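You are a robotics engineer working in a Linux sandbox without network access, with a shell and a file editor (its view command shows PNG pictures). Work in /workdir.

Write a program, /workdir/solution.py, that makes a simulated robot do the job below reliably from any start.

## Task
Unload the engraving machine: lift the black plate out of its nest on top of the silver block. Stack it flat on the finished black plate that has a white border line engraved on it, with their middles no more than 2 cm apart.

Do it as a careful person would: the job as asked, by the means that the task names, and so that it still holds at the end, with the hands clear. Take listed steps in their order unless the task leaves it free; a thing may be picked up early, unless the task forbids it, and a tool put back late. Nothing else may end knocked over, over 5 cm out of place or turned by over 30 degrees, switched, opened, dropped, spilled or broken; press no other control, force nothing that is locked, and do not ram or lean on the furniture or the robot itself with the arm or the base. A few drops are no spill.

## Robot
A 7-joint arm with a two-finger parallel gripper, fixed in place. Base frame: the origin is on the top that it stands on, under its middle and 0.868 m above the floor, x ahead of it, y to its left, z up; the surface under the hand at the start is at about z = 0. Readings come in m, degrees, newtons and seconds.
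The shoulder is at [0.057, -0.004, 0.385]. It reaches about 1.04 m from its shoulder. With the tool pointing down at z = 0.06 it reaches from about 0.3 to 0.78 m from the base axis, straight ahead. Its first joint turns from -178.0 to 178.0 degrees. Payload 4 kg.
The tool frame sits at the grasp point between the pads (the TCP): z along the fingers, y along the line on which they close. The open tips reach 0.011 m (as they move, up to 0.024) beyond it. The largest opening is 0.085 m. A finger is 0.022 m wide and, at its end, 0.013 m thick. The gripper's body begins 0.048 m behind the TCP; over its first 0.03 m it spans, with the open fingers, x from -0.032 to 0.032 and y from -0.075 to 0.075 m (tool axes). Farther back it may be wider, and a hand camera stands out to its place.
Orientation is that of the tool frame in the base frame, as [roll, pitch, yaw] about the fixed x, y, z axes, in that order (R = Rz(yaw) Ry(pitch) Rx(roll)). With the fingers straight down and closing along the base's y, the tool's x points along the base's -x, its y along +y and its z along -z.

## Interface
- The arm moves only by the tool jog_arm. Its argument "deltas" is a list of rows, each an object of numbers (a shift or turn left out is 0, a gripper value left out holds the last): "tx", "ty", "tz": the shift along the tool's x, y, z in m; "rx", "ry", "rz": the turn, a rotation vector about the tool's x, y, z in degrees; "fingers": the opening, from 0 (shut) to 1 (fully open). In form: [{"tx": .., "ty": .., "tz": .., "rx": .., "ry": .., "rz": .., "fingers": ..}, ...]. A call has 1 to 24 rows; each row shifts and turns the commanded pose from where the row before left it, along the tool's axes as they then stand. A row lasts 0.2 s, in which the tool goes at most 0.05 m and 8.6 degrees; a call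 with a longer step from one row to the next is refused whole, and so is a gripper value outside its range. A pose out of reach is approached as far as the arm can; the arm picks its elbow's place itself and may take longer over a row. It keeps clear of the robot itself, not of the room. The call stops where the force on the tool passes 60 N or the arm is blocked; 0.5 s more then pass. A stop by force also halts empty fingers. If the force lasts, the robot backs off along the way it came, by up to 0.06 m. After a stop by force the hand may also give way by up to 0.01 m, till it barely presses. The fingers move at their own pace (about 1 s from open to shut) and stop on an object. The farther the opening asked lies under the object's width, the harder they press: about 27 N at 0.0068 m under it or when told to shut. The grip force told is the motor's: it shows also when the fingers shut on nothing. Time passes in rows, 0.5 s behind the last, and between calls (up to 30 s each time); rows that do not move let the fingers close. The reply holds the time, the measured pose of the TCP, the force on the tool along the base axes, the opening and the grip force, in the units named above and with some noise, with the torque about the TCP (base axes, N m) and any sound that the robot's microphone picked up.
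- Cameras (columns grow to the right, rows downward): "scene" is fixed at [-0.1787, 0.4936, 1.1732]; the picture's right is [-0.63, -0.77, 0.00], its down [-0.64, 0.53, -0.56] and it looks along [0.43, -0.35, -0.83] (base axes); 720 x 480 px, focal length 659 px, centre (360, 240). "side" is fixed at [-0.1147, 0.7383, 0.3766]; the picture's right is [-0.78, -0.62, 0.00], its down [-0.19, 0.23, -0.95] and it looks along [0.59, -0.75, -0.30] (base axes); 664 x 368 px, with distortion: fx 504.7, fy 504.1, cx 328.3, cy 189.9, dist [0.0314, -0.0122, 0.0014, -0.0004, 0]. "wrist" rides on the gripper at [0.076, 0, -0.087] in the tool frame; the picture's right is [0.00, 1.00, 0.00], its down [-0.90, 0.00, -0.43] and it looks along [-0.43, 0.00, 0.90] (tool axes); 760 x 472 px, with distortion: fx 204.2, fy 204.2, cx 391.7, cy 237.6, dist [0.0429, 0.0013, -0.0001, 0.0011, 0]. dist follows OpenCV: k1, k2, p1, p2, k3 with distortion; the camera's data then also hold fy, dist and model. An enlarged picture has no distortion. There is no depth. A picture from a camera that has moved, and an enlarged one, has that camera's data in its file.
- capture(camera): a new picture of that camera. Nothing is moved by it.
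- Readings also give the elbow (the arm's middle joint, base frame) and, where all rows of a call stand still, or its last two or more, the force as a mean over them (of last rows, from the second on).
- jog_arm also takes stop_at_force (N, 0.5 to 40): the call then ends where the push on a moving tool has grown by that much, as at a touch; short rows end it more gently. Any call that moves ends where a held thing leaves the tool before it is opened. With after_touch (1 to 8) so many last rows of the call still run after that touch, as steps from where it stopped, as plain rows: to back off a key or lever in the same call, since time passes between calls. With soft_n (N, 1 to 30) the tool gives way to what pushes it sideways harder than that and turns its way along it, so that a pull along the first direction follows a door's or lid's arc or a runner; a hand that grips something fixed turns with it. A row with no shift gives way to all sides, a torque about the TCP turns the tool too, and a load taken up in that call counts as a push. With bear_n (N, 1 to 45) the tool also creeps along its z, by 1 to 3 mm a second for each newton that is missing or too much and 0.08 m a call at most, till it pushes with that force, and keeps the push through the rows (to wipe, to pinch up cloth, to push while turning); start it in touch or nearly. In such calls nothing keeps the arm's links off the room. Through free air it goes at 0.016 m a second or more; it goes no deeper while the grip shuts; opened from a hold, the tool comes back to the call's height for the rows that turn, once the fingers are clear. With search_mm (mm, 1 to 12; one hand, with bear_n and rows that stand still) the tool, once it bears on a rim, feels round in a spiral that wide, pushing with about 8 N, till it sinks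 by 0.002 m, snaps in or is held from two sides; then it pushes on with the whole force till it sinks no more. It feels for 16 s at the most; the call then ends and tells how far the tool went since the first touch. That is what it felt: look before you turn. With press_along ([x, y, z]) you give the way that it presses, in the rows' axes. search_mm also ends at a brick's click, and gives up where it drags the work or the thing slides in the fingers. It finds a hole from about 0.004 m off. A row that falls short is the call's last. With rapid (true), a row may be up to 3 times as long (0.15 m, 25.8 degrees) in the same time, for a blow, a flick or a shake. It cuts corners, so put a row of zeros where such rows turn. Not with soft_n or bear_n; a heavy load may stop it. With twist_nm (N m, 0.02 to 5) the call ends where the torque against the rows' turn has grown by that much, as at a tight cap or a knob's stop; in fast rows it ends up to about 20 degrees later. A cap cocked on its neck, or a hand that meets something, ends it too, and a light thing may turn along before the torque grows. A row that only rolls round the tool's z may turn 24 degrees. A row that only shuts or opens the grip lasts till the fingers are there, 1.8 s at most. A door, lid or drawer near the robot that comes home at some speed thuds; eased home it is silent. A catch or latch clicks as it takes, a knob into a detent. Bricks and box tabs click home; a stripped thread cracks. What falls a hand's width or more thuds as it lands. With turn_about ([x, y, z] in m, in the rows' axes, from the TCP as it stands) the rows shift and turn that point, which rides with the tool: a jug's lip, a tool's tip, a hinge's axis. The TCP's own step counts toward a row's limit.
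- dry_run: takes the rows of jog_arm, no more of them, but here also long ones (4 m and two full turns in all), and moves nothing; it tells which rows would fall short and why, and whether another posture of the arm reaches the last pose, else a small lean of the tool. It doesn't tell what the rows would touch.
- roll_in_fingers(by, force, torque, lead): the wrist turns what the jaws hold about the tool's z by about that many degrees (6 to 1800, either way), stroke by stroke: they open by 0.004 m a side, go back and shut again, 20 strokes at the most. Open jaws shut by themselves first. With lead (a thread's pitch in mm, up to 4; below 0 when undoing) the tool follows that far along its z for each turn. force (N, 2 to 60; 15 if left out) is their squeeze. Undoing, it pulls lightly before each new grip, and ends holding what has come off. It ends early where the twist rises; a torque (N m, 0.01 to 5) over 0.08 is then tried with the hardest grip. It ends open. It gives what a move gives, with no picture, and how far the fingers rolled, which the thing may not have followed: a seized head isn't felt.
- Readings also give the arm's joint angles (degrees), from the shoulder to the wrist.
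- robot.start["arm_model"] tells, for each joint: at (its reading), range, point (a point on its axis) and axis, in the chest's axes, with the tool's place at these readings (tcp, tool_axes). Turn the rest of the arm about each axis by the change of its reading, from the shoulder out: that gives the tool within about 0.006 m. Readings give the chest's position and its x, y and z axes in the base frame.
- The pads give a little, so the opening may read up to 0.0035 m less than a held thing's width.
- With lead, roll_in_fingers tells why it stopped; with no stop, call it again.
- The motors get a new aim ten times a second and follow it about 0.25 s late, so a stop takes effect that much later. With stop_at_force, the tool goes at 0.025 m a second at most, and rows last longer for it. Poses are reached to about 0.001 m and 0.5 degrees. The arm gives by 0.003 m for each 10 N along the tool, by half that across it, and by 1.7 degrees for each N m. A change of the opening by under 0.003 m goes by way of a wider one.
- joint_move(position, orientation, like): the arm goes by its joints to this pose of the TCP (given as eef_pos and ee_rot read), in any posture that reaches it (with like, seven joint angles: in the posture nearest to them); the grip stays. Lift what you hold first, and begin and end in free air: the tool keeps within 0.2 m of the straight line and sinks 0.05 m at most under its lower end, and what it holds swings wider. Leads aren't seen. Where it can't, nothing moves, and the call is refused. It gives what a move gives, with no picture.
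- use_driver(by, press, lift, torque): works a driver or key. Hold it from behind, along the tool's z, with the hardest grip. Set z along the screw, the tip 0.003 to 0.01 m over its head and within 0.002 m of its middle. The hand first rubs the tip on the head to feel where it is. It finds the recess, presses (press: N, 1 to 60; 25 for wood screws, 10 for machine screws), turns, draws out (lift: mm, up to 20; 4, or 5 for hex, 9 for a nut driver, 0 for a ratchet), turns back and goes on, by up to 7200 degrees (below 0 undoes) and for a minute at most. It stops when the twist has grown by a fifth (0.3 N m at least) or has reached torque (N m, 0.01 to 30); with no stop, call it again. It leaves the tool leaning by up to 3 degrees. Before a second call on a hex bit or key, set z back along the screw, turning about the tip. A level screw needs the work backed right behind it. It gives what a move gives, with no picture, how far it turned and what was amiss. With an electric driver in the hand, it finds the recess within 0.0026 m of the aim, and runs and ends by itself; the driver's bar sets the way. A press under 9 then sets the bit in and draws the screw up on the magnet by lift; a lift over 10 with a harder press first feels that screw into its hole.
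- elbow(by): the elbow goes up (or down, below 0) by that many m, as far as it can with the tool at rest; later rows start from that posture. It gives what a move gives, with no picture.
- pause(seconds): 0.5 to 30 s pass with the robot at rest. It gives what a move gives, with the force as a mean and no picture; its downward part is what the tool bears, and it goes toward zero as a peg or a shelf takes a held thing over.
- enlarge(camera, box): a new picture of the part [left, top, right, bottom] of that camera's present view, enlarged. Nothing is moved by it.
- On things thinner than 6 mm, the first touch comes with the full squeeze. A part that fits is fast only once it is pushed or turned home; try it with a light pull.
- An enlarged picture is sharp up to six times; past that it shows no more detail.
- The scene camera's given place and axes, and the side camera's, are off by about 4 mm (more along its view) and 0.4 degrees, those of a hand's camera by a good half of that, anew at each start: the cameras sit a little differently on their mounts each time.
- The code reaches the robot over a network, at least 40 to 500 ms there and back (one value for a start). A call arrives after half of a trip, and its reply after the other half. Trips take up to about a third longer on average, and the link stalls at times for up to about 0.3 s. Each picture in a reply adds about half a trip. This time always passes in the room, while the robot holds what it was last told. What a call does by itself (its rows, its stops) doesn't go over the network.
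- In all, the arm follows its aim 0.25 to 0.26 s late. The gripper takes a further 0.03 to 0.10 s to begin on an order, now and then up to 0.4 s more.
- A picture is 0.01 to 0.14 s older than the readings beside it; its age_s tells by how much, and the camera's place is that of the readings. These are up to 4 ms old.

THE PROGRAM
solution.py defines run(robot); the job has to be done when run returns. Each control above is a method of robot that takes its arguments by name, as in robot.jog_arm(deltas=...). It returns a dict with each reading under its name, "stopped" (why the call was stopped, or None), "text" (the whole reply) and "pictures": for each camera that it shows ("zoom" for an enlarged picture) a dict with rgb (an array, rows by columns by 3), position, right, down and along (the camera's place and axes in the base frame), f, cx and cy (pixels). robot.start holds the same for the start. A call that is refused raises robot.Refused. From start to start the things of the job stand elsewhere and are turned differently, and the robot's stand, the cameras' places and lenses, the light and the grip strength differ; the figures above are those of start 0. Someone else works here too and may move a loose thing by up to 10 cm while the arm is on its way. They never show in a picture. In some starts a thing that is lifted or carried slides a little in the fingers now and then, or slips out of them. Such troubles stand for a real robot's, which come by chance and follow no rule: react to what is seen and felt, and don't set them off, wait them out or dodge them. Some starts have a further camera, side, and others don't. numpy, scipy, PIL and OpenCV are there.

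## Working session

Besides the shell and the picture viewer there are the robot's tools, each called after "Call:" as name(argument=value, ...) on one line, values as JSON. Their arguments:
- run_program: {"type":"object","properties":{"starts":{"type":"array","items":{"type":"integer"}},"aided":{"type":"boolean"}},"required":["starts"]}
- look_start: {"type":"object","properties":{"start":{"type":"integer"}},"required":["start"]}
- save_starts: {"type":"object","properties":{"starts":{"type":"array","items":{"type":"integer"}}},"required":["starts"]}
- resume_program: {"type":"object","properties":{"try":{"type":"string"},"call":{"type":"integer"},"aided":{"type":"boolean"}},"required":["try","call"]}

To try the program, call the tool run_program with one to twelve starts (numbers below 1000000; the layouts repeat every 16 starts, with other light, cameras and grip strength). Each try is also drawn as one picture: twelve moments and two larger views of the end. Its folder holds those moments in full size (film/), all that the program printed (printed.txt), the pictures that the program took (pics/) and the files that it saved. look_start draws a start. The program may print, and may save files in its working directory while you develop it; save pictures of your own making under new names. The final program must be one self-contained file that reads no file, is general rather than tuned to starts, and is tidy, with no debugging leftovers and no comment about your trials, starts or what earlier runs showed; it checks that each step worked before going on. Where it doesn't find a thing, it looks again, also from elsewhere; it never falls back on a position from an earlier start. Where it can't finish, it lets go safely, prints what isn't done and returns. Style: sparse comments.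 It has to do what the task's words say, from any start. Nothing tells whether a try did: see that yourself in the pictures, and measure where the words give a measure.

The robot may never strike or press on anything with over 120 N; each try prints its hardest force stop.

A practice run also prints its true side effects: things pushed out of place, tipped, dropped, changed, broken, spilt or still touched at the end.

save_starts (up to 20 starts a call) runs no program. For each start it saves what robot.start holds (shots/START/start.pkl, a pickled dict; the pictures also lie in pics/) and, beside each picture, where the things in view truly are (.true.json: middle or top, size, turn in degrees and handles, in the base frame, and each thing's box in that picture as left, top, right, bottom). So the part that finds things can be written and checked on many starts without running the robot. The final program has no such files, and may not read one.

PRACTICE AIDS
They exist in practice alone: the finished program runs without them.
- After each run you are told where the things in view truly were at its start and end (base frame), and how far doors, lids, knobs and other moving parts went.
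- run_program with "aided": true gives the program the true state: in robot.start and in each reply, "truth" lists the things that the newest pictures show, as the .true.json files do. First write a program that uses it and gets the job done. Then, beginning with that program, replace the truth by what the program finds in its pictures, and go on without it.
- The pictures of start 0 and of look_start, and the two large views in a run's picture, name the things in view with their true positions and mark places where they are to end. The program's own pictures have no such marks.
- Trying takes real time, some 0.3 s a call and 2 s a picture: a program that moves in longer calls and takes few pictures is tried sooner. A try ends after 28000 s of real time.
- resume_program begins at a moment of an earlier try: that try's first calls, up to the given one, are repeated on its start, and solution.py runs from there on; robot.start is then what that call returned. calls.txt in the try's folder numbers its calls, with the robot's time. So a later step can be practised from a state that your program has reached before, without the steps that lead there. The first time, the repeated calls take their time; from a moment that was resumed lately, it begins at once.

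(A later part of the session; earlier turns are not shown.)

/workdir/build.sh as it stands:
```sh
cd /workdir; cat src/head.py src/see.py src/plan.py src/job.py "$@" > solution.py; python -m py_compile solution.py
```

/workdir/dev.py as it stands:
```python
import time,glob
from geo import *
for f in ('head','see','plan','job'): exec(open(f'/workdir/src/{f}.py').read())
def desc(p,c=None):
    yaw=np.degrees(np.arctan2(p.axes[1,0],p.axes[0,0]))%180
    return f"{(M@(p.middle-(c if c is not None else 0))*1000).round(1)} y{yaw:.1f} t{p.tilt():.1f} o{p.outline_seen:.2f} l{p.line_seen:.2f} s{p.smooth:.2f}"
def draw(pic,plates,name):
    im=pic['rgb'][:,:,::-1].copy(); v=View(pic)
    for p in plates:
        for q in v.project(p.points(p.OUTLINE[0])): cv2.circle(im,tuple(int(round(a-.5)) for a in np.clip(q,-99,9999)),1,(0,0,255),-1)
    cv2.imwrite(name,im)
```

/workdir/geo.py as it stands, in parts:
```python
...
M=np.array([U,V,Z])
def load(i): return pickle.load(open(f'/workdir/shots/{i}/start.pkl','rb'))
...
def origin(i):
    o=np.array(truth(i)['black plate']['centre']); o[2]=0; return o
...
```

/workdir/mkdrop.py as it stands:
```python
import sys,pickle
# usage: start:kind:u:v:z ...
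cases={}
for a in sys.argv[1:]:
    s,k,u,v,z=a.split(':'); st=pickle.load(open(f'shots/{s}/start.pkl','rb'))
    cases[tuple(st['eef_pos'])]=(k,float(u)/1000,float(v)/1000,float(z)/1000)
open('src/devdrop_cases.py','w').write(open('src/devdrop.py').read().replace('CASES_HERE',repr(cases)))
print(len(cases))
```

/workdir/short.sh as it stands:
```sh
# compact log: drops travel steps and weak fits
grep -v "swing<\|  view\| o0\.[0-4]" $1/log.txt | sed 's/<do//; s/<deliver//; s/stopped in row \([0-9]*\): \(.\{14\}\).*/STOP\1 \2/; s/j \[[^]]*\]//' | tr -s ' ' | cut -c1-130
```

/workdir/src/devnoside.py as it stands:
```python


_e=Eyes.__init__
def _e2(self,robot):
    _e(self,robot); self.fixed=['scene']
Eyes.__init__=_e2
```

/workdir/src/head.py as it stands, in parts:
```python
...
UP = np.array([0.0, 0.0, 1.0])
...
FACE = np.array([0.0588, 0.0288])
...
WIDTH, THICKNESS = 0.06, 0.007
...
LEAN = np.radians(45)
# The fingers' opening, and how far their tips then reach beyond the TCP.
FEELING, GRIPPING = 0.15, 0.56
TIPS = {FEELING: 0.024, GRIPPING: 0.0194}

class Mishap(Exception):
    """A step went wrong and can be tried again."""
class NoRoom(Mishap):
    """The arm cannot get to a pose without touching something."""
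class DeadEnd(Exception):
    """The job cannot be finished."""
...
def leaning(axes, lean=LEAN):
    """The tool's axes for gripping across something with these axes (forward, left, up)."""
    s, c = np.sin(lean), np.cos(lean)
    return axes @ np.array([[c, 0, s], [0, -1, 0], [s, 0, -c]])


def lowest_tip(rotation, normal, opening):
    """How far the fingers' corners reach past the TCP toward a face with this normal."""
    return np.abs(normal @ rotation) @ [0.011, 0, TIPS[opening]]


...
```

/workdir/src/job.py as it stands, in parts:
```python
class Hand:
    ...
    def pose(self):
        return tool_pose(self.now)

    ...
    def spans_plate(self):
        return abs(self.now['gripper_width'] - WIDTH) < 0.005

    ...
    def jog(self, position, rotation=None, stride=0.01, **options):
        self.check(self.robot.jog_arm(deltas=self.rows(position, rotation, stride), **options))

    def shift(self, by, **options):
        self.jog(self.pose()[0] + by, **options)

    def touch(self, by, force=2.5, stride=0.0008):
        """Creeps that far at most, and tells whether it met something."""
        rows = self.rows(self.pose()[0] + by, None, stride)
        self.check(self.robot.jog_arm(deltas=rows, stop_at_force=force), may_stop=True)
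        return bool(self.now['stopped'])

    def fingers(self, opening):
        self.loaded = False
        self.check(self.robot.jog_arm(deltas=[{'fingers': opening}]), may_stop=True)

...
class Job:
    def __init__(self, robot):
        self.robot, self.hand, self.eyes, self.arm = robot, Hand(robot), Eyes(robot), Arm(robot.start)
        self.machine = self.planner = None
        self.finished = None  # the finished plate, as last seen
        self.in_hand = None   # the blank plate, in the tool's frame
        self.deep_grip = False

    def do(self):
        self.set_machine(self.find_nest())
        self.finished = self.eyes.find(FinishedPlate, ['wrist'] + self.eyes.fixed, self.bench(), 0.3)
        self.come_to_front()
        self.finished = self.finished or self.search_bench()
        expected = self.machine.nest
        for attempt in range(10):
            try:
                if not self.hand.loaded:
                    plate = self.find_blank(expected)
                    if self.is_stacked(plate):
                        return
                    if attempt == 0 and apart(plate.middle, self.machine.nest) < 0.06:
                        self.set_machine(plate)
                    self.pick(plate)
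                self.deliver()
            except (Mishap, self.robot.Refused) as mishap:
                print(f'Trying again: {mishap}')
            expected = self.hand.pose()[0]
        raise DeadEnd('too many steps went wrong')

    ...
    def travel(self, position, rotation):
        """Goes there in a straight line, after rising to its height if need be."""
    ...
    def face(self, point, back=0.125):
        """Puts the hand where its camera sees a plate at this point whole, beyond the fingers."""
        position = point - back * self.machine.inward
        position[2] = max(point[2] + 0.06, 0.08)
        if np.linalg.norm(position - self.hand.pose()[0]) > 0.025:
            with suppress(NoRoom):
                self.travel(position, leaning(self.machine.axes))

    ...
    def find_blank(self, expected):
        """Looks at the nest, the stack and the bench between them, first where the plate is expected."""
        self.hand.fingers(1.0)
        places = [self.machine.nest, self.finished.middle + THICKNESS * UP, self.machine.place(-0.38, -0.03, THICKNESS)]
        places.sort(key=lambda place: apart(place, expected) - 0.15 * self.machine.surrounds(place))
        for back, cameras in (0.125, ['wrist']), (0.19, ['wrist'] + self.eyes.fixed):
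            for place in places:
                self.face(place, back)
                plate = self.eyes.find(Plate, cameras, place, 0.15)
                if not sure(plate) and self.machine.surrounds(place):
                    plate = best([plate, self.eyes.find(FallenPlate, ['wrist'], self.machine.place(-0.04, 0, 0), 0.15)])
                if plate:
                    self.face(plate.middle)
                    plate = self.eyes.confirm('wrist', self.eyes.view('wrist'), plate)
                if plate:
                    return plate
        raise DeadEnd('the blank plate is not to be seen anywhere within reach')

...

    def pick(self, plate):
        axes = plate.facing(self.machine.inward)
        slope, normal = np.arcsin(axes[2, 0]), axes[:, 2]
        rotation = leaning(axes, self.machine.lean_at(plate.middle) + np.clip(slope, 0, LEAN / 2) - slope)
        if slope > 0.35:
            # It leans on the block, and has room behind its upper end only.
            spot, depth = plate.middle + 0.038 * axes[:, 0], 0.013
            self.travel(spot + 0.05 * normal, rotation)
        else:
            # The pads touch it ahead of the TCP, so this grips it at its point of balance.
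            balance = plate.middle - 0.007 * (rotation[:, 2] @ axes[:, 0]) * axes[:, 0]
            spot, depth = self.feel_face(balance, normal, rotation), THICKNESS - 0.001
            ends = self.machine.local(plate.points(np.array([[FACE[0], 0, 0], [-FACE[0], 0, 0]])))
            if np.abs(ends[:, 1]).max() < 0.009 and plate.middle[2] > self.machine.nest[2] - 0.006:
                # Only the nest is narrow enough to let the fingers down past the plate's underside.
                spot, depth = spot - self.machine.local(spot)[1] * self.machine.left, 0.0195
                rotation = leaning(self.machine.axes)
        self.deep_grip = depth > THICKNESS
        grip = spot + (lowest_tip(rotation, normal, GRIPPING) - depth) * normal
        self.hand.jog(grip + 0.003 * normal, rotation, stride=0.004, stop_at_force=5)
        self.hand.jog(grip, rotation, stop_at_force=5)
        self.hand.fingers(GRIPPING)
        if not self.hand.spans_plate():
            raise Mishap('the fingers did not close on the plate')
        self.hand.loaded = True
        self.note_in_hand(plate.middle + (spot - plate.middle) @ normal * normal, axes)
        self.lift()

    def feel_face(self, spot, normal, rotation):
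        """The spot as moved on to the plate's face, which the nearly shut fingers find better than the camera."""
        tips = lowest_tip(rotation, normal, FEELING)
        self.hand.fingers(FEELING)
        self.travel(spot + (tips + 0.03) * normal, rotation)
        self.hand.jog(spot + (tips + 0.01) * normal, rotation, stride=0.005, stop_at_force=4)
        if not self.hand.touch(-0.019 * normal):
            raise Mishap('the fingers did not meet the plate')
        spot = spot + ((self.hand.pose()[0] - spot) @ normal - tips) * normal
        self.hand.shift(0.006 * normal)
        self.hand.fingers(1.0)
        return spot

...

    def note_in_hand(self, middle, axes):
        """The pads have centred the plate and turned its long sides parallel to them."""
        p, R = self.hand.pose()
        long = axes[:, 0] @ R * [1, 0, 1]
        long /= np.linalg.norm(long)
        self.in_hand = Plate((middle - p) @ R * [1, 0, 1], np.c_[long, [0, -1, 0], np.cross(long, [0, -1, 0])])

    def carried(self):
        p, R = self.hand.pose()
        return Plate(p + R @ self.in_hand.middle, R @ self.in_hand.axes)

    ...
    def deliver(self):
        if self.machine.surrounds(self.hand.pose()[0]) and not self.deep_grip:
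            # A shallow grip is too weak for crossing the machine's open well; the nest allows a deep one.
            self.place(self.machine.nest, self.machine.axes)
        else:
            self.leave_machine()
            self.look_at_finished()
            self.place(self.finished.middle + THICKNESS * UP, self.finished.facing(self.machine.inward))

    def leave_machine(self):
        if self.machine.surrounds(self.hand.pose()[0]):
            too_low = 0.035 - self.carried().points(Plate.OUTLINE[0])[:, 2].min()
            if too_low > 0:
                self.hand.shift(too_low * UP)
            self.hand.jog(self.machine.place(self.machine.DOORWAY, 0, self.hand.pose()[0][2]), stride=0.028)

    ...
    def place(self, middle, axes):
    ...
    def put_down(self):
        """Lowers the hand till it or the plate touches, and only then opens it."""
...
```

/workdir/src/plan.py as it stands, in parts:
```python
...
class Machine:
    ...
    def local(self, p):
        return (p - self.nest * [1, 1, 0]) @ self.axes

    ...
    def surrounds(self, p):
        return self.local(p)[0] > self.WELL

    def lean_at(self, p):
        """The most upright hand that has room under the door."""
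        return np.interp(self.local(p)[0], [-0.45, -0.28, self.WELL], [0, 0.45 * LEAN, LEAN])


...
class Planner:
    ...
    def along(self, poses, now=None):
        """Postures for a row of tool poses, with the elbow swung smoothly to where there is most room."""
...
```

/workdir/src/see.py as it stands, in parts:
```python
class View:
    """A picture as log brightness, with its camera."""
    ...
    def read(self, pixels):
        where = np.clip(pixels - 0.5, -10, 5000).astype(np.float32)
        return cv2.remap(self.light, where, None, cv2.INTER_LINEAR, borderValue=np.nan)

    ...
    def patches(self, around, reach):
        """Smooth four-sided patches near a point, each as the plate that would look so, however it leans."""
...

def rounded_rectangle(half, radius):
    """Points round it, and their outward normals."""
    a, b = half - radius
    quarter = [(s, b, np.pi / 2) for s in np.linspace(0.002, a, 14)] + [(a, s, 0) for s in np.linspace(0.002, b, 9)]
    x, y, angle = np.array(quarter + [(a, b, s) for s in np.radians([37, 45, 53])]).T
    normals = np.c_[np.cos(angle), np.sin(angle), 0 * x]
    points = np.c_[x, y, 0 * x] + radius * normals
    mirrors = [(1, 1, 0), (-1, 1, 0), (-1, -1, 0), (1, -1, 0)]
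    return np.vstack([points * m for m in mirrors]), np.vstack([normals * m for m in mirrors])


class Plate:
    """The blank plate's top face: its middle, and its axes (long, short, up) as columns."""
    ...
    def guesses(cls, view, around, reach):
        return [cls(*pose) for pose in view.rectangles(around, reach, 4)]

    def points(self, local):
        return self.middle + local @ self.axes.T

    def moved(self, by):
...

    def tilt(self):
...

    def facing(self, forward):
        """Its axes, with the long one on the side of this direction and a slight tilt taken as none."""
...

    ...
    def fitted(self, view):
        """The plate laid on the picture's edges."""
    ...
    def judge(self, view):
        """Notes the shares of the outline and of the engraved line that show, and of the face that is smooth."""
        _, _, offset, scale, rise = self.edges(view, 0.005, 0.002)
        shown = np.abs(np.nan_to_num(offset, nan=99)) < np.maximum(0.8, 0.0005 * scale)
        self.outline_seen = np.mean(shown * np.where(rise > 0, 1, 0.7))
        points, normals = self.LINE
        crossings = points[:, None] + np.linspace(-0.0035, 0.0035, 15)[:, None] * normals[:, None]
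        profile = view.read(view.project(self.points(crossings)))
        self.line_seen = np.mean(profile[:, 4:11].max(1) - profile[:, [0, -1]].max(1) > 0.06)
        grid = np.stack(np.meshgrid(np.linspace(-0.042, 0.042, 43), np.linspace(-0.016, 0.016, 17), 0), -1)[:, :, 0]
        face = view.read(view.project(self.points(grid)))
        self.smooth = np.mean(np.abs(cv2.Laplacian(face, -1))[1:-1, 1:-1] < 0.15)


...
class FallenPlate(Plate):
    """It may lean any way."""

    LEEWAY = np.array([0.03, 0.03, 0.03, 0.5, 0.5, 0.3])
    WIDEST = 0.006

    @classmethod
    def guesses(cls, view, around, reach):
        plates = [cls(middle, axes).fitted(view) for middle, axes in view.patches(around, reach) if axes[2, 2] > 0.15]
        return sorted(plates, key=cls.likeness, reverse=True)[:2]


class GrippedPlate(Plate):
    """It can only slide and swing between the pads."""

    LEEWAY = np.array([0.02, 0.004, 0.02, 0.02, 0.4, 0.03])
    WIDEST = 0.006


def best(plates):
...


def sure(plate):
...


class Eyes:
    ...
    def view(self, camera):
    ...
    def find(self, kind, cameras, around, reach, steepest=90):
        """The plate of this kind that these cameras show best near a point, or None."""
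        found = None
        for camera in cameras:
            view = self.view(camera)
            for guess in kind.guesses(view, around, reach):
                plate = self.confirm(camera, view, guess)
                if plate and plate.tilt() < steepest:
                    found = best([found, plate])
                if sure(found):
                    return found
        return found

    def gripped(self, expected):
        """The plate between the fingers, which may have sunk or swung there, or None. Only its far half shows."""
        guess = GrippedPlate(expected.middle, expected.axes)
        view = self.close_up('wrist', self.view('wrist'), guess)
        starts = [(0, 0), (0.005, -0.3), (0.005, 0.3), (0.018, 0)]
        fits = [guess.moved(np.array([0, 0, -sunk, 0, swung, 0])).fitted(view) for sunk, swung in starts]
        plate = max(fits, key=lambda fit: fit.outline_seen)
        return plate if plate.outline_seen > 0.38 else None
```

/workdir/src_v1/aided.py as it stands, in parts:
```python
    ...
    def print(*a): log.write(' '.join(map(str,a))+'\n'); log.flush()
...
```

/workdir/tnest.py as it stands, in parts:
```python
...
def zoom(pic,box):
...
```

```bash
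cd /workdir; cp -r src src_v2; python - <<'E'
p='src/head.py'; s=open(p).read()
s=s.replace("""FEELING, GRIPPING = 0.15, 0.56
TIPS = {FEELING: 0.024, GRIPPING: 0.0194}""","""OPEN, GRIPPING = 1.0, 0.56
TIPS = {OPEN: 0.011, GRIPPING: 0.0194}""")
open(p,'w').write(s)

p='src/see.py'; s=open(p).read()
s=s.replace('''def rounded_rectangle(half, radius):
    """Points round it, and their outward normals."""''','''def rounded_rectangle(half, radius, beyond=-1.0):
    """Points round it, and their outward normals, from a place along its length on."""''')
s=s.replace("""    return np.vstack([points * m for m in mirrors]), np.vstack([normals * m for m in mirrors])
""","""    points, normals = np.vstack([points * m for m in mirrors]), np.vstack([normals * m for m in mirrors])
    return points[points[:, 0] > beyond], normals[points[:, 0] > beyond]
""")
s=s.replace("""        grid = np.stack(np.meshgrid(np.linspace(-0.042, 0.042, 43), np.linspace(-0.016, 0.016, 17), 0), -1)[:, :, 0]
""","""        along = np.arange(max(self.OUTLINE[0][:, 0].min(), -0.042), 0.043, 0.002)
        grid = np.stack(np.meshgrid(along, np.linspace(-0.016, 0.016, 17), 0), -1)[:, :, 0]
""")
s=s.replace('''    """It may lean any way."""

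''','''    """It may lean any way, and its lower end may be hidden."""

    OUTLINE = rounded_rectangle(FACE, 0.005, beyond=-0.01)
''')
s=s.replace("""        plates = [cls(middle, axes).fitted(view) for middle, axes in view.patches(around, reach) if axes[2, 2] > 0.15]
""","""        plates = [cls(middle, axes if axes[2, 0] > 0 else axes * [-1, -1, 1]).fitted(view)
                  for middle, axes in view.patches(around, reach) if axes[2, 2] > 0.15]
""")
open(p,'w').write(s)

p='src/job.py'; s=open(p).read()
a=s.index("    def pick(self, plate):"); b=s.index("    def note_in_hand")
s=s[:a]+'''    def pick(self, plate):
        axes = plate.facing(self.machine.inward)
        long, _, normal = axes.T
        inside = self.machine.surrounds(plate.middle)
        steep = long[2] > 0.35
        on_nest = inside and plate.tilt() < 12 and plate.middle[2] > self.machine.nest[2] - 0.008
        if steep:
            # It leans on something, and has room behind its upper end only.
            spot = plate.middle + 0.038 * long
        else:
            # The pads touch it ahead of the TCP, so this grips it at its point of balance.
            spot = plate.middle - 0.007 * np.sin(self.machine.lean_at(plate.middle)) * long
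        if on_nest:
            # The nest is just narrow enough to let the fingers down past the plate's underside.
            spot -= np.clip(self.machine.local(spot)[1], -0.008, 0.008) * self.machine.left
        self.hover(spot, axes)
        deep = self.straddle(spot, normal, 0.0195 if on_nest else 0.013 if inside else THICKNESS) > 0.012
        if on_nest and deep:
            inward, _, up = self.machine.local(self.hand.pose()[0])
            self.hand.jog(self.machine.place(inward, 0, up), leaning(self.machine.axes), stride=0.004, stop_at_force=5)
        self.hand.fingers(GRIPPING)
        if not self.hand.spans_plate():
            raise Mishap('the fingers did not close on the plate')
        self.hand.loaded = True
        self.weak_grip = on_nest and not deep
        self.note_in_hand(plate.middle, axes)
        self.lift(long if steep else UP)

    def hover(self, spot, axes):
        """Brings the hand over a spot on a plate, at the least lean that has room."""
        slope = np.arcsin(axes[2, 0])
        least = self.machine.lean_at(spot) + np.clip(slope, 0, LEAN / 2) - slope
        for more in 0, 0.14, 0.28:
            with suppress(NoRoom):
                return self.travel(spot + 0.045 * axes[:, 2], leaning(axes, least + more))
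        raise NoRoom('the arm has no room to grip the plate')

    def straddle(self, spot, normal, depth):
        """Lowers the open fingers beside a plate, at most to this depth under its face. Tells the depth once shut."""
        rotation = self.hand.pose()[1]
        tips, shut_tips = lowest_tip(rotation, normal, OPEN), lowest_tip(rotation, normal, GRIPPING)
        self.hand.jog(spot + (tips + 0.002) * normal, stride=0.005, stop_at_force=4)
        self.hand.touch(-(depth + 0.003) * normal)
        self.hand.shift((shut_tips - tips + 0.001) * normal)
        return (spot - self.hand.pose()[0]) @ normal + shut_tips

    def lift(self, direction):
        """Draws the plate out till all of it is clear, and checks that it came along."""
        lowest = self.carried().points(Plate.OUTLINE[0])[:, 2].min()
        caught = self.hand.touch(max(0.02, 0.04 - lowest) / direction[2] * direction, force=15, stride=0.005)
        expected, seen = self.carried(), self.eyes.gripped(self.carried())
        if caught or seen and expected.middle[2] - seen.middle[2] > 0.012:
            self.put_down()
            raise Mishap('the plate did not come up with the fingers')

'''+s[b:]
s=s.replace("self.deep_grip = False","self.weak_grip = False")
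s=s.replace("""        if self.machine.surrounds(self.hand.pose()[0]) and not self.deep_grip:
""","""        if self.weak_grip:
""")
s=s.replace("""            too_low = 0.035 - self.carried().points(Plate.OUTLINE[0])[:, 2].min()
            if too_low > 0:
                self.hand.shift(too_low * UP)
""","")
s=s.replace("self.hand.fingers(1.0)","self.hand.fingers(OPEN)")
open(p,'w').write(s)
E
cat > tfall.py <<'E'
from dev import *
import json
def pic(path):
    d=json.load(open(path[:-4]+'.json')); d=d.get('camera',d); d['rgb']=cv2.imread(path)[:,:,::-1]; return d
for run,i,names in (('019_start2',2,['061_wrist']),('019_start3',3,None),('019_start4',4,None),('019_start11',11,None),('014_start14',14,None)):
    o=origin(i); fs=sorted(glob.glob(f'runs/{run}/pics/*_wrist.png'))[5:12]
    for f in fs:
        v=View(pic(f))
        if (M@(v.position-o))[0]<-.25: continue
        print(f[5:],(M@(v.position-o)*1000).round(),[desc(p,o) for p in FallenPlate.guesses(v,o+M.T@[-.04,0,0],.15)])
E
python tfall.py 2>&1 | cut -c1-200
```

```text
019_start2/pics/056_wrist.png [-132.    4.  232.] ['[-102.8    8.9   -8.9] y134.4 t57.9 o0.97 l0.00 s1.00', '[-102.7    8.9   -8.9] y134.4 t58.0 o0.97 l0.00 s1.00']
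019_start2/pics/061_wrist.png [-131.    4.  232.] ['[-102.7    8.8   -8.9] y134.3 t57.5 o0.98 l0.00 s1.00', '[-102.7    8.8   -9. ] y134.2 t57.4 o0.98 l0.00 s1.00']
019_start2/pics/096_wrist.png [-196.    4.  232.] ['[49.3 -3.  16.2] y134.9 t2.7 o0.42 l0.00 s0.25']
019_start2/pics/106_wrist.png [-196.    3.  232.] ['[-20.7   8.8 -86.2] y9.6 t57.2 o0.69 l0.00 s1.00']
019_start3/pics/055_wrist.png [-135.    1.  228.] ['[24.8 -4.7 12.7] y135.0 t2.5 o0.53 l0.00 s0.27', '[ 2.2  0.3 45.5] y135.8 t1.1 o0.67 l0.26 s0.15']
019_start3/pics/060_wrist.png [-135.    1.  228.] ['[78.6 -5.5 57.9] y49.7 t16.7 o0.79 l0.00 s1.00']
019_start3/pics/095_wrist.png [-200.    0.  227.] ['[68.1 -6.9 -1.6] y135.9 t1.1 o0.67 l0.04 s0.35']
019_start3/pics/106_wrist.png [-200.    0.  227.] ['[ 3.7  1.  46.7] y135.7 t7.2 o0.59 l0.00 s0.19']
019_start4/pics/050_wrist.png [-130.    1.  227.] ['[ 7.7 -4.7 10.7] y150.0 t65.8 o0.59 l0.03 s0.27', '[ 7.5  0.8 42.4] y135.1 t0.3 o0.74 l0.17 s0.31']
019_start4/pics/056_wrist.png [-130.    1.  227.] ['[97.5 -2.2 45.4] y50.0 t17.9 o0.60 l0.04 s1.00', '[27.4  5.9 10.3] y135.3 t1.4 o0.63 l0.00 s0.29']
019_start4/pics/092_wrist.png [-195.    1.  226.] ['[-90.5 -72.9 -32.5] y44.3 t30.5 o1.00 l0.00 s1.00', '[-90.4 -73.1 -32.9] y44.3 t30.4 o1.00 l0.00 s1.00']
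019_start4/pics/103_wrist.png [-195.    1.  226.] ['[-90.2 -73.2 -34. ] y44.8 t30.4 o0.98 l0.00 s1.00', '[-90.1 -73.4 -34.3] y44.8 t30.4 o0.98 l0.00 s1.00']
019_start4/pics/108_wrist.png [-227.  -69.  195.] ['[-90.9 -69.7 -28.5] y43.9 t31.0 o1.00 l0.00 s1.00', '[-92.2 -68.2 -26.3] y44.5 t30.9 o1.00 l0.00 s1.00']
019_start11/pics/052_wrist.png [-132.   -2.  234.] ['[-18.4  30.3  55. ] y137.8 t33.7 o1.00 l0.00 s1.00', '[-18.8  30.3  55.4] y137.7 t33.8 o1.00 l0.00 s1.00']
019_start11/pics/055_wrist.png [-154.   30.  232.] ['[-20.5  29.6  56.4] y137.5 t33.6 o0.98 l0.00 s1.00', '[-20.5  29.6  56.4] y137.5 t33.6 o0.98 l0.00 s1.00']
019_start11/pics/062_wrist.png [-132.   -2.  234.] ['[-19.5  30.2  55.3] y137.7 t33.8 o1.00 l0.00 s1.00', '[-19.7  30.2  55.5] y137.7 t33.8 o1.00 l0.00 s1.00']
019_start11/pics/065_wrist.png [-155.   30.  233.] ['[-19.8  29.5  55.9] y138.0 t33.6 o1.00 l0.00 s1.00', '[-19.7  29.5  55.9] y137.9 t33.5 o0.98 l0.00 s1.00']
019_start11/pics/071_wrist.png [-132.   -2.  234.] ['[-20.2  30.4  55.4] y137.7 t33.9 o1.00 l0.00 s1.00', '[-20.3  30.4  55.5] y137.7 t33.9 o1.00 l0.00 s1.00']
019_start11/pics/075_wrist.png [-155.   30.  233.] ['[-20.2  29.8  56.4] y137.6 t33.6 o1.00 l0.00 s1.00', '[-20.4  29.8  56.6] y137.6 t33.6 o1.00 l0.00 s1.00']
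019_start11/pics/081_wrist.png [-132.   -2.  235.] ['[-21.4  30.2  56.5] y137.4 t34.3 o0.98 l0.00 s1.00', '[-21.8  30.1  56.9] y137.4 t34.5 o0.98 l0.00 s1.00']
014_start14/pics/046_wrist.png [-133.   -1.  231.] ['[-82.5  -4.9  14.3] y135.2 t72.7 o1.00 l0.00 s1.00', '[-82.5  -4.9  14.3] y135.2 t72.7 o1.00 l0.00 s1.00']
014_start14/pics/117_wrist.png [-133.   -1.  231.] ['[-82.7  -5.   14.3] y135.0 t72.4 o1.00 l0.00 s1.00', '[-82.7  -5.   14.3] y135.0 t72.4 o1.00 l0.00 s1.00']
```

```bash
cd /workdir; cat > tgrip.py <<'E'
from dev import *
import json,re
def pic(path):
    d=json.load(open(path[:-4]+'.json')); d=d.get('camera',d); d['rgb']=cv2.imread(path)[:,:,::-1]; return d
vec=lambda s:np.array([float(x) for x in s.split()])
cases=[]
for run in sorted(glob.glob('runs/01[78]_*')):
    i=int(run.split('start')[1])%16; o=origin(i)
    zs=[(f,M@(np.array(json.load(open(f[:-4]+'.json'))['position'])-o)*1000) for f in sorted(glob.glob(run+'/pics/*zoom.png'))]
    for l in open(run+'/log.txt'):
        if 'TRUE black' in l: tr=vec(l.split('[')[1].split(']')[0]); tt=float(l.split()[-1])
        elif re.match(r'\d',l): tcp=vec(l.split('[')[1].split(']')[0])
        elif 'gripped' in l:
            g=vec(l.split('guess [')[1].split(']')[0]); z=[f for f,p in zs if np.linalg.norm(p-tcp-[-8,0,115])<4]
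            if len(z)==1: cases.append((z[0],o,g,tr+[0,0,3.5],tt))
print(len(cases))
for beyond in -1,-.02,-.005,.01:
    GrippedPlate.OUTLINE=rounded_rectangle(FACE,.005,beyond); E=[];O=[]
    for f,o,g,tr,tt in cases:
        v=View(pic(f)); guess=GrippedPlate(o+M.T@g/1000,M.T)
        fits=[guess.moved(np.array([0,0,-a,0,b,0])).fitted(v) for a,b in [(0,0),(.005,-.3),(.005,.3),(.018,0)]]
        p=max(fits,key=lambda x:x.outline_seen); E.append(np.r_[M@(p.middle-o)*1000-tr,p.tilt()-tt]); O.append(p.outline_seen)
    E=np.abs(E); print(beyond,'mean',E.mean(0).round(1),'max',E.max(0).round(1),'seen',np.sort(O)[[0,1,2,len(O)//2]].round(2))
E
python tgrip.py
```

```text
34
-1 mean [1.8 1.6 2.8 1.3] max [ 9.   4.4 10.9  6.8] seen [0.44 0.48 0.49 0.59]
-0.02 mean [1.6 1.6 2.9 1.6] max [ 4.   4.3 14.8 16.2] seen [0.52 0.6  0.65 0.79]
-0.005 mean [1.8 1.5 2.6 1.3] max [ 6.   4.5 22.  18.5] seen [0.56 0.66 0.71 0.83]
0.01 mean [1.5 1.5 2.1 1. ] max [3.9 4.5 5.1 4.5] seen [0.79 0.82 0.83 0.93]
```

```bash
cd /workdir; python - <<'E'
p='src/see.py'; s=open(p).read()
s=s.replace('''    """It can only slide and swing between the pads."""

''','''    """It can only slide and swing between the pads, and only its far end shows."""

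    OUTLINE = rounded_rectangle(FACE, 0.005, beyond=0.01)
''')
s=s.replace(" or None. Only its far half shows.\"\"\""," or None.\"\"\"")
s=s.replace("plate.outline_seen > 0.38","plate.outline_seen > 0.7")
open(p,'w').write(s)
p='src/job.py'; s=open(p).read()
s=s.replace("""                    plate = best([plate, self.eyes.find(FallenPlate, ['wrist'], self.machine.place(-0.04, 0, 0), 0.15)])
""","""                    fallen = self.eyes.find(FallenPlate, ['wrist'], self.machine.place(-0.04, 0, 0), 0.15)
                    plate = fallen if sure(fallen) else plate
""")
s=s.replace("""        expected = self.machine.nest
        for attempt in range(10):
""","""        expected, misses = self.machine.nest, 0
        for attempt in range(12):
""")
s=s.replace("""                    self.pick(plate)
                self.deliver()
""","""                    if misses == 4:
                        raise DeadEnd('the plate cannot be gripped where it lies')
                    misses += 1
                    self.pick(plate)
                    misses = 0
                self.deliver()
""")
open(p,'w').write(s)
E
python mkdrop.py 2:m:-62:0:79 3:m:-66:0:79 4:m:-58:0:79 5:m:-10:-22:79 6:m:-305:0:79 9:t:0:35:60 11:m:-20:22:79 12:m:0:15:79; sh build.sh src/devlog.py src/devdrop_cases.py src/devnoside.py
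```

```text
8
```

Call:
run_program(starts=[2,3,4,5,6,9,11,12], aided=true)

```text
start 2: the program ran to its end; ended at 137 s after 124 calls; force stops 0; side effects: none; picture: runs/020_start2/film.png
truly, at the start (base frame, m): black plate middle [0.826, 0.018, 0.053], turned -135.0 degrees; engraved plate middle [0.338, 0.31, 0.008], turned -135.0 degrees; program dial middle [0.4, -0.471, 0.205], turned to 0.0 degrees (shut 0.0, open -120.0); start button middle [0.412, -0.468, 0.1], slid to -0.0 (shut 0.0, open 0.004); feed dial middle [0.333, -0.538, 0.205], turned to -60.0 degrees (shut 0.0, open -120.0); hold button middle [0.373, -0.507, 0.1], slid to -0.0 (shut 0.0, open 0.004); buffer tray middle [0.331, -0.291, 0.007], turned -135.0 degrees; reset button middle [0.334, -0.546, 0.1], slid to -0.0 (shut 0.0, open 0.004); vacuum switch middle [0.266, -0.605, 0.205], turned to 0.0 degrees (shut 0.0, open -60.0); engraving bit middle [0.202, -0.448, 0.032], turned -135.0 degrees; home button middle [0.295, -0.585, 0.1], slid to -0.0 (shut 0.0, open 0.004); infeed tray middle [0.246, -0.107, 0.007], turned -135.0 degrees; engraving bit middle [0.18, -0.471, 0.032], turned -135.0 degrees; reject tray middle [0.246, -0.525, 0.01], turned -135.0 degrees; engraving bit middle [0.157, -0.494, 0.032], turned -135.0 degrees; bit block middle [0.168, -0.482, 0.012], turned -135.0 degrees
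truly, at the end (base frame, m): black plate middle [0.339, 0.309, 0.015], turned -135.0 degrees; engraved plate middle [0.338, 0.31, 0.008], turned -135.0 degrees; outfeed tray middle [0.338, 0.31, 0.007], turned -135.0 degrees; handwheel pendant middle [0.631, 0.617, 0.154], turned -139.0 degrees
truly, parts that move: program dial turns from 0 (shut) to -120 (open) degrees: 0 at the start, 0 to 0 on the way, 0 at the end; start button slides from 0 (shut) to 4 (open) mm: -0 at the start, -0 to -0 on the way, -0 at the end; feed dial turns from 0 (shut) to -120 (open) degrees: -60 at the start, -60 to -60 on the way, -60 at the end; hold button slides from 0 (shut) to 4 (open) mm: -0 at the start, -0 to -0 on the way, -0 at the end; reset button slides from 0 (shut) to 4 (open) mm: -0 at the start, -0 to -0 on the way, -0 at the end; vacuum switch turns from 0 (shut) to -60 (open) degrees: 0 at the start, 0 to 0 on the way, 0 at the end; home button slides from 0 (shut) to 4 (open) mm: -0 at the start, -0 to -0 on the way, -0 at the end; main switch turns from 0 (shut) to -90 (open) degrees: -90 at the start, -90 to -90 on the way, -90 at the end
case m -0.062 0.0 0.079
Trying again: the plate slipped in the fingers
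Done: the plate lies on the finished plate.

start 3: the program ran to its end; ended at 135 s after 113 calls; force stops 0; side effects: plate tipped; plate was dropped, not set down; picture: runs/020_start3/film.png
truly, at the start (base frame, m): black plate middle [0.79, -0.017, 0.053], turned -135.0 degrees; engraved plate middle [0.242, 0.252, 0.008], turned -135.0 degrees; pendant handwheel middle [0.602, 0.578, 0.197], turned to -0.0 degrees (shut 0.0, open 360.0); handwheel pendant middle [0.595, 0.582, 0.154], turned -139.0 degrees; outfeed tray middle [0.242, 0.252, 0.007], turned -135.0 degrees; step knob middle [0.561, 0.629, 0.133], turned to -0.0 degrees (shut 0.0, open -90.0); pendant cord middle [0.779, 0.583, 0.197]
truly, at the end (base frame, m): black plate middle [0.637, 0.153, -0.234], turned -135.0 degrees; engraved plate middle [0.242, 0.252, 0.008], turned -135.0 degrees; outfeed tray middle [0.242, 0.252, 0.007], turned -135.0 degrees
truly, parts that move: pendant handwheel turns from 0 (shut) to 360 (open) degrees: -0 at the start, -0 to -0 on the way, -0 at the end; step knob turns from 0 (shut) to -90 (open) degrees: -0 at the start, -0 to -0 on the way, -0 at the end; machine table slides from 0 (shut) to 228 (open) mm: 0 at the start, 0 to 0 on the way, 0 at the end; spindle nose turns from 0 (shut) to 360 (open) degrees: 0 at the start, 0 to 0 on the way, 0 at the end; spindle head slides from 0 (shut) to 60 (open) mm: -0 at the start, -0 to -0 on the way, -0 at the end
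case m -0.066 0.0 0.079
Trying again: the plate slipped in the fingers
Not done: the plate is not stacked on the finished plate, because the blank plate is not to be seen anywhere within reach.

start 4: the program ran to its end; ended at 102 s after 87 calls; force stops 0; side effects: none; picture: runs/020_start4/film.png
truly, at the start (base frame, m): black plate middle [0.79, -0.017, 0.053], turned -135.0 degrees; engraved plate middle [0.304, 0.276, 0.008], turned -135.0 degrees; outfeed tray middle [0.304, 0.276, 0.007], turned -135.0 degrees; handwheel pendant middle [0.595, 0.582, 0.154], turned -139.0 degrees; axis knob middle [0.583, 0.61, 0.162], turned to -0.0 degrees (shut 0.0, open -135.0); step knob middle [0.561, 0.629, 0.133], turned to -0.0 degrees (shut 0.0, open -90.0)
truly, at the end (base frame, m): black plate middle [0.303, 0.275, 0.015], turned -136.0 degrees; engraved plate middle [0.303, 0.275, 0.008], turned -135.0 degrees; outfeed tray middle [0.304, 0.276, 0.007], turned -135.0 degrees
truly, parts that move: axis knob turns from 0 (shut) to -135 (open) degrees: -0 at the start, -0 to -0 on the way, -0 at the end; step knob turns from 0 (shut) to -90 (open) degrees: -0 at the start, -0 to -0 on the way, -0 at the end; machine table slides from 0 (shut) to 228 (open) mm: 0 at the start, 0 to 0 on the way, 0 at the end; spindle nose turns from 0 (shut) to 360 (open) degrees: 0 at the start, 0 to 0 on the way, 0 at the end; spindle head slides from 0 (shut) to 60 (open) mm: -0 at the start, -0 to -0 on the way, -0 at the end
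case m -0.058 0.0 0.079
Trying again: the plate slipped in the fingers
Done: the plate lies on the finished plate.

start 5: the program ran to its end; ended at 100 s after 90 calls; force stops 0; side effects: none; picture: runs/020_start5/film.png
truly, at the start (base frame, m): black plate middle [0.79, -0.017, 0.053], turned -135.0 degrees; engraved plate middle [0.245, 0.25, 0.008], turned -135.0 degrees; outfeed tray middle [0.245, 0.25, 0.007], turned -135.0 degrees; infeed tray middle [0.153, -0.167, 0.007], turned -135.0 degrees
truly, at the end (base frame, m): black plate middle [0.556, 0.233, 0.004], turned -144.0 degrees; engraved plate middle [0.245, 0.25, 0.008], turned -135.0 degrees; outfeed tray middle [0.245, 0.25, 0.007], turned -135.0 degrees; handwheel pendant middle [0.595, 0.582, 0.154], turned -139.0 degrees; machine table middle [0.822, -0.052, -0.067], slid to 0.0 (shut 0.0, open 0.228); pendant cord middle [0.779, 0.583, 0.197]
truly, parts that move: pendant handwheel turns from 0 (shut) to 360 (open) degrees: -0 at the start, -0 to -0 on the way, -0 at the end; axis knob turns from 0 (shut) to -135 (open) degrees: -0 at the start, -0 to -0 on the way, -0 at the end; step knob turns from 0 (shut) to -90 (open) degrees: -0 at the start, -0 to -0 on the way, -0 at the end; machine table slides from 0 (shut) to 228 (open) mm: 0 at the start, 0 to 0 on the way, 0 at the end; spindle nose turns from 0 (shut) to 360 (open) degrees: 0 at the start, 0 to 0 on the way, 0 at the end; spindle head slides from 0 (shut) to 60 (open) mm: -0 at the start, -0 to -0 on the way, -0 at the end
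case m -0.01 -0.022 0.079
Trying again: the plate slipped in the fingers
Not done: the plate is not stacked on the finished plate, because the finished plate is no longer to be seen.

start 6: the program ran to its end; ended at 163 s after 142 calls; force stops 0; side effects: none; picture: runs/020_start6/film.png
truly, at the start (base frame, m): black plate middle [0.826, 0.018, 0.053], turned -135.0 degrees; engraved plate middle [0.321, 0.245, 0.008], turned -135.0 degrees; outfeed tray middle [0.321, 0.245, 0.007], turned -135.0 degrees; pendant handwheel middle [0.637, 0.613, 0.197], turned to -0.0 degrees (shut 0.0, open 360.0); handwheel pendant middle [0.631, 0.617, 0.154], turned -139.0 degrees; axis knob middle [0.619, 0.646, 0.162], turned to -0.0 degrees (shut 0.0, open -135.0); step knob middle [0.596, 0.665, 0.133], turned to -0.0 degrees (shut 0.0, open -90.0)
truly, at the end (base frame, m): black plate middle [0.367, 0.357, 0.016], turned -135.0 degrees; engraved plate middle [0.321, 0.245, 0.008], turned -135.0 degrees; outfeed tray middle [0.321, 0.245, 0.007], turned -135.0 degrees; handwheel pendant middle [0.631, 0.617, 0.154], turned -139.0 degrees; pendant handwheel middle [0.637, 0.613, 0.197], turned to -0.0 degrees (shut 0.0, open 360.0)
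truly, parts that move: pendant handwheel turns from 0 (shut) to 360 (open) degrees: -0 at the start, -0 to -0 on the way, -0 at the end; axis knob turns from 0 (shut) to -135 (open) degrees: -0 at the start, -0 to -0 on the way, -0 at the end; step knob turns from 0 (shut) to -90 (open) degrees: -0 at the start, -0 to -0 on the way, -0 at the end; machine table slides from 0 (shut) to 228 (open) mm: 0 at the start, 0 to 0 on the way, 0 at the end; spindle head slides from 0 (shut) to 60 (open) mm: -0 at the start, -0 to -0 on the way, -0 at the end; spindle nose turns from 0 (shut) to 360 (open) degrees: 0 at the start, 0 to 0 on the way, 0 at the end
case m -0.305 0.0 0.079
Trying again: the plate slipped in the fingers
Trying again: the fingers did not close on the plate
Not done: the plate is not stacked on the finished plate, because the finished plate is no longer to be seen.

start 9: the program ran to its end; ended at 106 s after 93 calls; force stops 0; side effects: none; picture: runs/020_start9/film.png
truly, at the start (base frame, m): black plate middle [0.861, 0.054, 0.053], turned -135.0 degrees; engraved plate middle [0.358, 0.33, 0.008], turned -135.0 degrees; program dial middle [0.436, -0.436, 0.205], turned to 0.0 degrees (shut 0.0, open -120.0); start button middle [0.447, -0.433, 0.1], slid to -0.0 (shut 0.0, open 0.004); buffer tray middle [0.351, -0.271, 0.007], turned -135.0 degrees; feed dial middle [0.369, -0.503, 0.205], turned to -60.0 degrees (shut 0.0, open -120.0); hold button middle [0.408, -0.472, 0.1], slid to -0.0 (shut 0.0, open 0.004); infeed tray middle [0.267, -0.087, 0.007], turned -135.0 degrees; reset button middle [0.369, -0.511, 0.1], slid to -0.0 (shut 0.0, open 0.004); vacuum switch middle [0.302, -0.57, 0.205], turned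 to 0.0 degrees (shut 0.0, open -60.0); engraving bit middle [0.223, -0.428, 0.032], turned -135.0 degrees; home button middle [0.33, -0.55, 0.1], slid to -0.0 (shut 0.0, open 0.004); engraving bit middle [0.2, -0.45, 0.032], turned -135.0 degrees
truly, at the end (base frame, m): black plate middle [0.36, 0.329, 0.015], turned -135.0 degrees; engraved plate middle [0.358, 0.33, 0.008], turned -135.0 degrees; outfeed tray middle [0.358, 0.33, 0.007], turned -135.0 degrees
truly, parts that move: program dial turns from 0 (shut) to -120 (open) degrees: 0 at the start, 0 to 0 on the way, 0 at the end; start button slides from 0 (shut) to 4 (open) mm: -0 at the start, -0 to -0 on the way, -0 at the end; feed dial turns from 0 (shut) to -120 (open) degrees: -60 at the start, -60 to -60 on the way, -60 at the end; hold button slides from 0 (shut) to 4 (open) mm: -0 at the start, -0 to -0 on the way, -0 at the end; reset button slides from 0 (shut) to 4 (open) mm: -0 at the start, -0 to -0 on the way, -0 at the end; vacuum switch turns from 0 (shut) to -60 (open) degrees: 0 at the start, 0 to 0 on the way, 0 at the end; home button slides from 0 (shut) to 4 (open) mm: -0 at the start, -0 to -0 on the way, -0 at the end; pendant handwheel turns from 0 (shut) to 360 (open) degrees: -0 at the start, -0 to -0 on the way, -0 at the end
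case t 0.0 0.035 0.06
Trying again: the plate slipped in the fingers
Done: the plate lies on the finished plate.

start 11: the program ran to its end; ended at 147 s after 104 calls; force stops 0; side effects: none; picture: runs/020_start11/film.png
truly, at the start (base frame, m): black plate middle [0.79, -0.017, 0.053], turned -135.0 degrees; engraved plate middle [0.306, 0.278, 0.008], turned -135.0 degrees; outfeed tray middle [0.306, 0.278, 0.007], turned -135.0 degrees; pendant handwheel middle [0.602, 0.578, 0.197], turned to -0.0 degrees (shut 0.0, open 360.0); handwheel pendant middle [0.595, 0.582, 0.154], turned -139.0 degrees; axis knob middle [0.583, 0.61, 0.162], turned to -0.0 degrees (shut 0.0, open -135.0); step knob middle [0.561, 0.629, 0.133], turned to -0.0 degrees (shut 0.0, open -90.0)
truly, at the end (base frame, m): black plate middle [0.304, 0.276, 0.015], turned -135.0 degrees; engraved plate middle [0.306, 0.278, 0.008], turned -135.0 degrees; outfeed tray middle [0.306, 0.278, 0.007], turned -135.0 degrees; step knob middle [0.561, 0.629, 0.133], turned to -0.0 degrees (shut 0.0, open -90.0); handwheel pendant middle [0.595, 0.582, 0.154], turned -139.0 degrees; axis knob middle [0.583, 0.61, 0.162], turned to -0.0 degrees (shut 0.0, open -135.0)
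truly, parts that move: pendant handwheel turns from 0 (shut) to 360 (open) degrees: -0 at the start, -0 to -0 on the way, -0 at the end; axis knob turns from 0 (shut) to -135 (open) degrees: -0 at the start, -0 to -0 on the way, -0 at the end; step knob turns from 0 (shut) to -90 (open) degrees: -0 at the start, -0 to -0 on the way, -0 at the end; machine table slides from 0 (shut) to 228 (open) mm: 0 at the start, 0 to 0 on the way, 0 at the end; spindle nose turns from 0 (shut) to 360 (open) degrees: 0 at the start, 0 to 0 on the way, 0 at the end; spindle head slides from 0 (shut) to 60 (open) mm: -0 at the start, -0 to -0 on the way, -0 at the end
Trying again: the plate did not come up with the fingers
case m -0.02 0.022 0.079
Trying again: the plate slipped in the fingers
Done: the plate lies on the finished plate.

start 12: the program ran to its end; ended at 122 s after 81 calls; force stops 0; side effects: none; picture: runs/020_start12/film.png
truly, at the start (base frame, m): black plate middle [0.755, -0.053, 0.053], turned -135.0 degrees; engraved plate middle [0.255, 0.227, 0.008], turned -135.0 degrees; outfeed tray middle [0.255, 0.227, 0.007], turned -135.0 degrees; handwheel pendant middle [0.56, 0.546, 0.154], turned -139.0 degrees
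truly, at the end (base frame, m): black plate middle [0.253, 0.225, 0.015], turned -135.0 degrees; engraved plate middle [0.255, 0.227, 0.008], turned -135.0 degrees; outfeed tray middle [0.255, 0.227, 0.007], turned -135.0 degrees
truly, parts that move: machine table slides from 0 (shut) to 228 (open) mm: 0 at the start, 0 to 0 on the way, 0 at the end; spindle nose turns from 0 (shut) to 360 (open) degrees: 0 at the start, 0 to 0 on the way, 0 at the end; spindle head slides from 0 (shut) to 60 (open) mm: -0 at the start, -0 to -0 on the way, -0 at the end; head carriage slides from 0 (shut) to 220 (open) mm: 0 at the start, 0 to 0 on the way, 0 at the end
case m 0.0 0.015 0.079
Trying again: the plate slipped in the fingers
Done: the plate lies on the finished plate.
```

```bash
cd /workdir; for s in 5 6; do echo == $s; sh short.sh runs/020_start$s | sed -n '/^[0-9.]* _lv/,$p' | grep -v "fingers<find\| o0\.[0-6]\|jog<travel" | cut -c1-110 | tail -32 | head -30; done; echo == 11; sh short.sh runs/020_start11 | grep -m1 -A9 "jog<straddle" | cut -c1-110
```

```text
== 5
45.0 _lv [ -9.8 -23. 79.4] gap64@0 F [-0.5 0.1 -0.4] w 0.0478 0.1 
 TRUE black plate [ -2.1 -43.1 44. ] -144.0 31
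 fit Pla [ -2.1 -46.5 42.5] y128.2 t30.4 o0.98 l0.00 s1.00
 fit Pla [ -1.6 -46. 42.6] y128.2 t30.4 o0.98 l0.00 s1.00
61.1 jog<straddle<pick [ -7.2 -53.6 58.1] gap43@3 F [-0.1 0.2 -0.5] w 0.0851 0.1 
65.9 touch<straddle<pick [ -7.9 -44.8 44.1] gap51@3 F [ 0.4 0.1 -0.7] w 0.0851 0.1 
66.7 jog<straddle<pick [ -8. -49. 49.6] gap47@3 F [ 1.1 0.1 -0.4] w 0.0851 0.0 
68.0 fingers<pick [ -8.8 -45.4 53.8] gap48@3 F [-1.1 0.8 4.7] w 0.06 40.6 
 TRUE black plate [ -1.4 -41. 45. ] -142.0 31
69.7 touch<lift<pick [ -7.8 -48.6 69.8] gap48@3 F [-0.3 -1.1 -1.6] w 0.06 41.0 
 TRUE black plate [ -0.7 -44.5 61. ] -143.0 30
 gripped [ -1.7 -44.7 60.8] y129.0 t30.2 o1.00 l0.10 s1.00 guess [ 0. -44.8 61.3]
73.5 jog<leave_machine<_lv [-350.9 -0.4 71.7] gap65@10 F [-0.1 1.1 -0.7] w 0.06 40.5 
 TRUE black plate [-343.7 4.2 63. ] -143.0 30
92.5 touch<put_down<let_go [-350.1 -0.4 50.7] gap65@10 F [-0.6 -0.9 -1. ] w 0.06 40.9 
 TRUE black plate [-342.9 3.5 42. ] -143.0 30
96.7 touch<put_down<let_go [-350. 0.3 38. ] gap65@10 F [0. 0.8 0.4] w 0.06 40.8 STOP18 the force on t
 TRUE black plate [-342.9 4.9 29. ] -143.0 30
97.5 jog<put_down<let_go [-350.1 -0.1 38.9] gap65@10 F [-0.7 0.1 -0.8] w 0.06 41.2 
 TRUE black plate [-342.9 3.5 30. ] -143.0 30
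98.7 fingers<put_down<let_go [-349.9 -0.1 39.4] gap65@10 F [ 0.6 -0.9 0.9] w 0.0851 0.0 
 TRUE black plate [-342.2 11.3 4. ] -144.0 0
100.1 jog<put_down<let_go [-349.7 0.2 79.7] gap66@10 F [ 0.6 1.2 -0.1] w 0.0851 0.2 
== 6
 TRUE black plate [-358.5 82.7 4. ] -148.0 0
79.7 fingers<pick [-303. 6.9 30.9] gap80@1 F [-0.1 0.5 0.4] w 0.0473 0.1 
 fit Pla [-355.9 86.9 6.7] y122.1 t0.5 o0.96 l0.00 s1.00
 fit Pla [-355.7 86.3 6.2] y122.2 t0.6 o1.00 l0.00 s1.00
100.6 jog<straddle<pick [-355.6 86.6 20.4] gap68@1 F [-0.6 -0.3 -0.2] w 0.085 0.0 
104.1 touch<straddle<pick [-354.6 85.9 12.6] gap66@1 F [-0.1 0.1 -0.5] w 0.085 0.1 STOP13 the force on t
105.0 jog<straddle<pick [-354.5 86.2 21.3] gap67@1 F [ 0.3 -0.6 -0.1] w 0.085 0.1 
106.5 fingers<pick [-354.3 86.3 21.4] gap67@1 F [ 1.2 -0.4 0.7] w 0.0601 25.6 
 TRUE black plate [-357.1 87. 4. ] -147.0 0
108.6 touch<lift<pick [-355. 86.8 56.4] gap62@1 F [-0.7 0.4 0.3] w 0.0601 25.5 
 TRUE black plate [-357.8 87.7 39. ] -147.0 0
 gripped [-356.2 91.1 41.7] y122.6 t2.6 o0.71 l0.00 s0.99 guess [-356.2 87.2 41.2]
 TRUE black plate [-409.4 44.5 40. ] -144.0 0
 TRUE black plate [-459.6 1.4 42. ] -141.0 0
 TRUE black plate [-511.2 -41.7 44. ] -138.0 0
 TRUE black plate [-562.9 -84.9 46. ] -134.0 0
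 TRUE black plate [-570.6 -142.1 46. ] -134.0 0
 TRUE black plate [-578.4 -200.8 46. ] -134.0 0
 TRUE black plate [-604.6 -160.5 46. ] -135.0 0
 TRUE black plate [-630.7 -120.2 45. ] -135.0 0
 TRUE black plate [-657.6 -80.6 45. ] -135.0 0
 TRUE black plate [-609.5 -83.4 45. ] -135.0 0
 TRUE black plate [-563.6 -85.6 46. ] -135.0 0
155.5 touch<put_down<let_go [-561.7 -85.9 43.7] gap90@10 F [ 0.4 -0.6 -1.5] w 0.0601 25.6 
 TRUE black plate [-564.3 -86.3 26. ] -135.0 0
158.9 touch<put_down<let_go [-560.7 -85.3 35.5] gap91@10 F [-0.8 0.4 -0.1] w 0.0601 26.0 STOP14 the force on t
 TRUE black plate [-563.6 -85.6 17. ] -135.0 0
159.8 jog<put_down<let_go [-560.8 -85.5 35.8] gap91@10 F [-0.3 1.1 0.3] w 0.0601 25.8 
 TRUE black plate [-563.6 -85.6 18. ] -135.0 0
161.1 fingers<put_down<let_go [-560.9 -85.3 35.9] gap91@10 F [ 0. -0.6 -0.9] w 0.0852 0.0 
== 11
41.7 jog<straddle<pick [-4.2 -2.8 76.6] gap71@0 F [ 0. 0. -0.4] w 0.0853 0.1 
47.4 touch<straddle<pick [-4.6 -2.6 52.4] gap76@4 F [-0.7 0.1 -0.1] w 0.0853 0.1 
48.4 jog<straddle<pick [-4.6 -2.5 59.7] gap76@4 F [ 0. -0.1 0.2] w 0.0853 0.1 
49.3 jog<pick [-4.3 -1.6 59.5] gap75@4 F [ 0.3 -0.4 -0.5] w 0.0853 0.1 
50.8 fingers<pick [-4.7 -0.2 60.1] gap75@4 F [ 0.4 3. -0.3] w 0.0597 34.7 
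52.2 touch<lift<pick [-4.9 -0.7 62.5] gap75@4 F [-1.8 2.1 1.4] w 0.0597 34.4 STOP3 the force on t
 TRUE black plate [ 0. 0. 55.] -135.0 0
 gripped [ 0.5 -2.3 62.9] y134.8 t2.5 o0.92 l0.04 s1.00 guess [ 0.8 -0.7 61.1]
54.5 touch<put_down<lift [-4.9 -0.7 62.4] gap76@4 F [1.2 4.5 1. ] w 0.0597 35.5 STOP3 the force on t
55.4 jog<put_down<lift [-5. -0.6 62.9] gap75@4 F [-0.4 3.6 0.4] w 0.0597 35.1 
```

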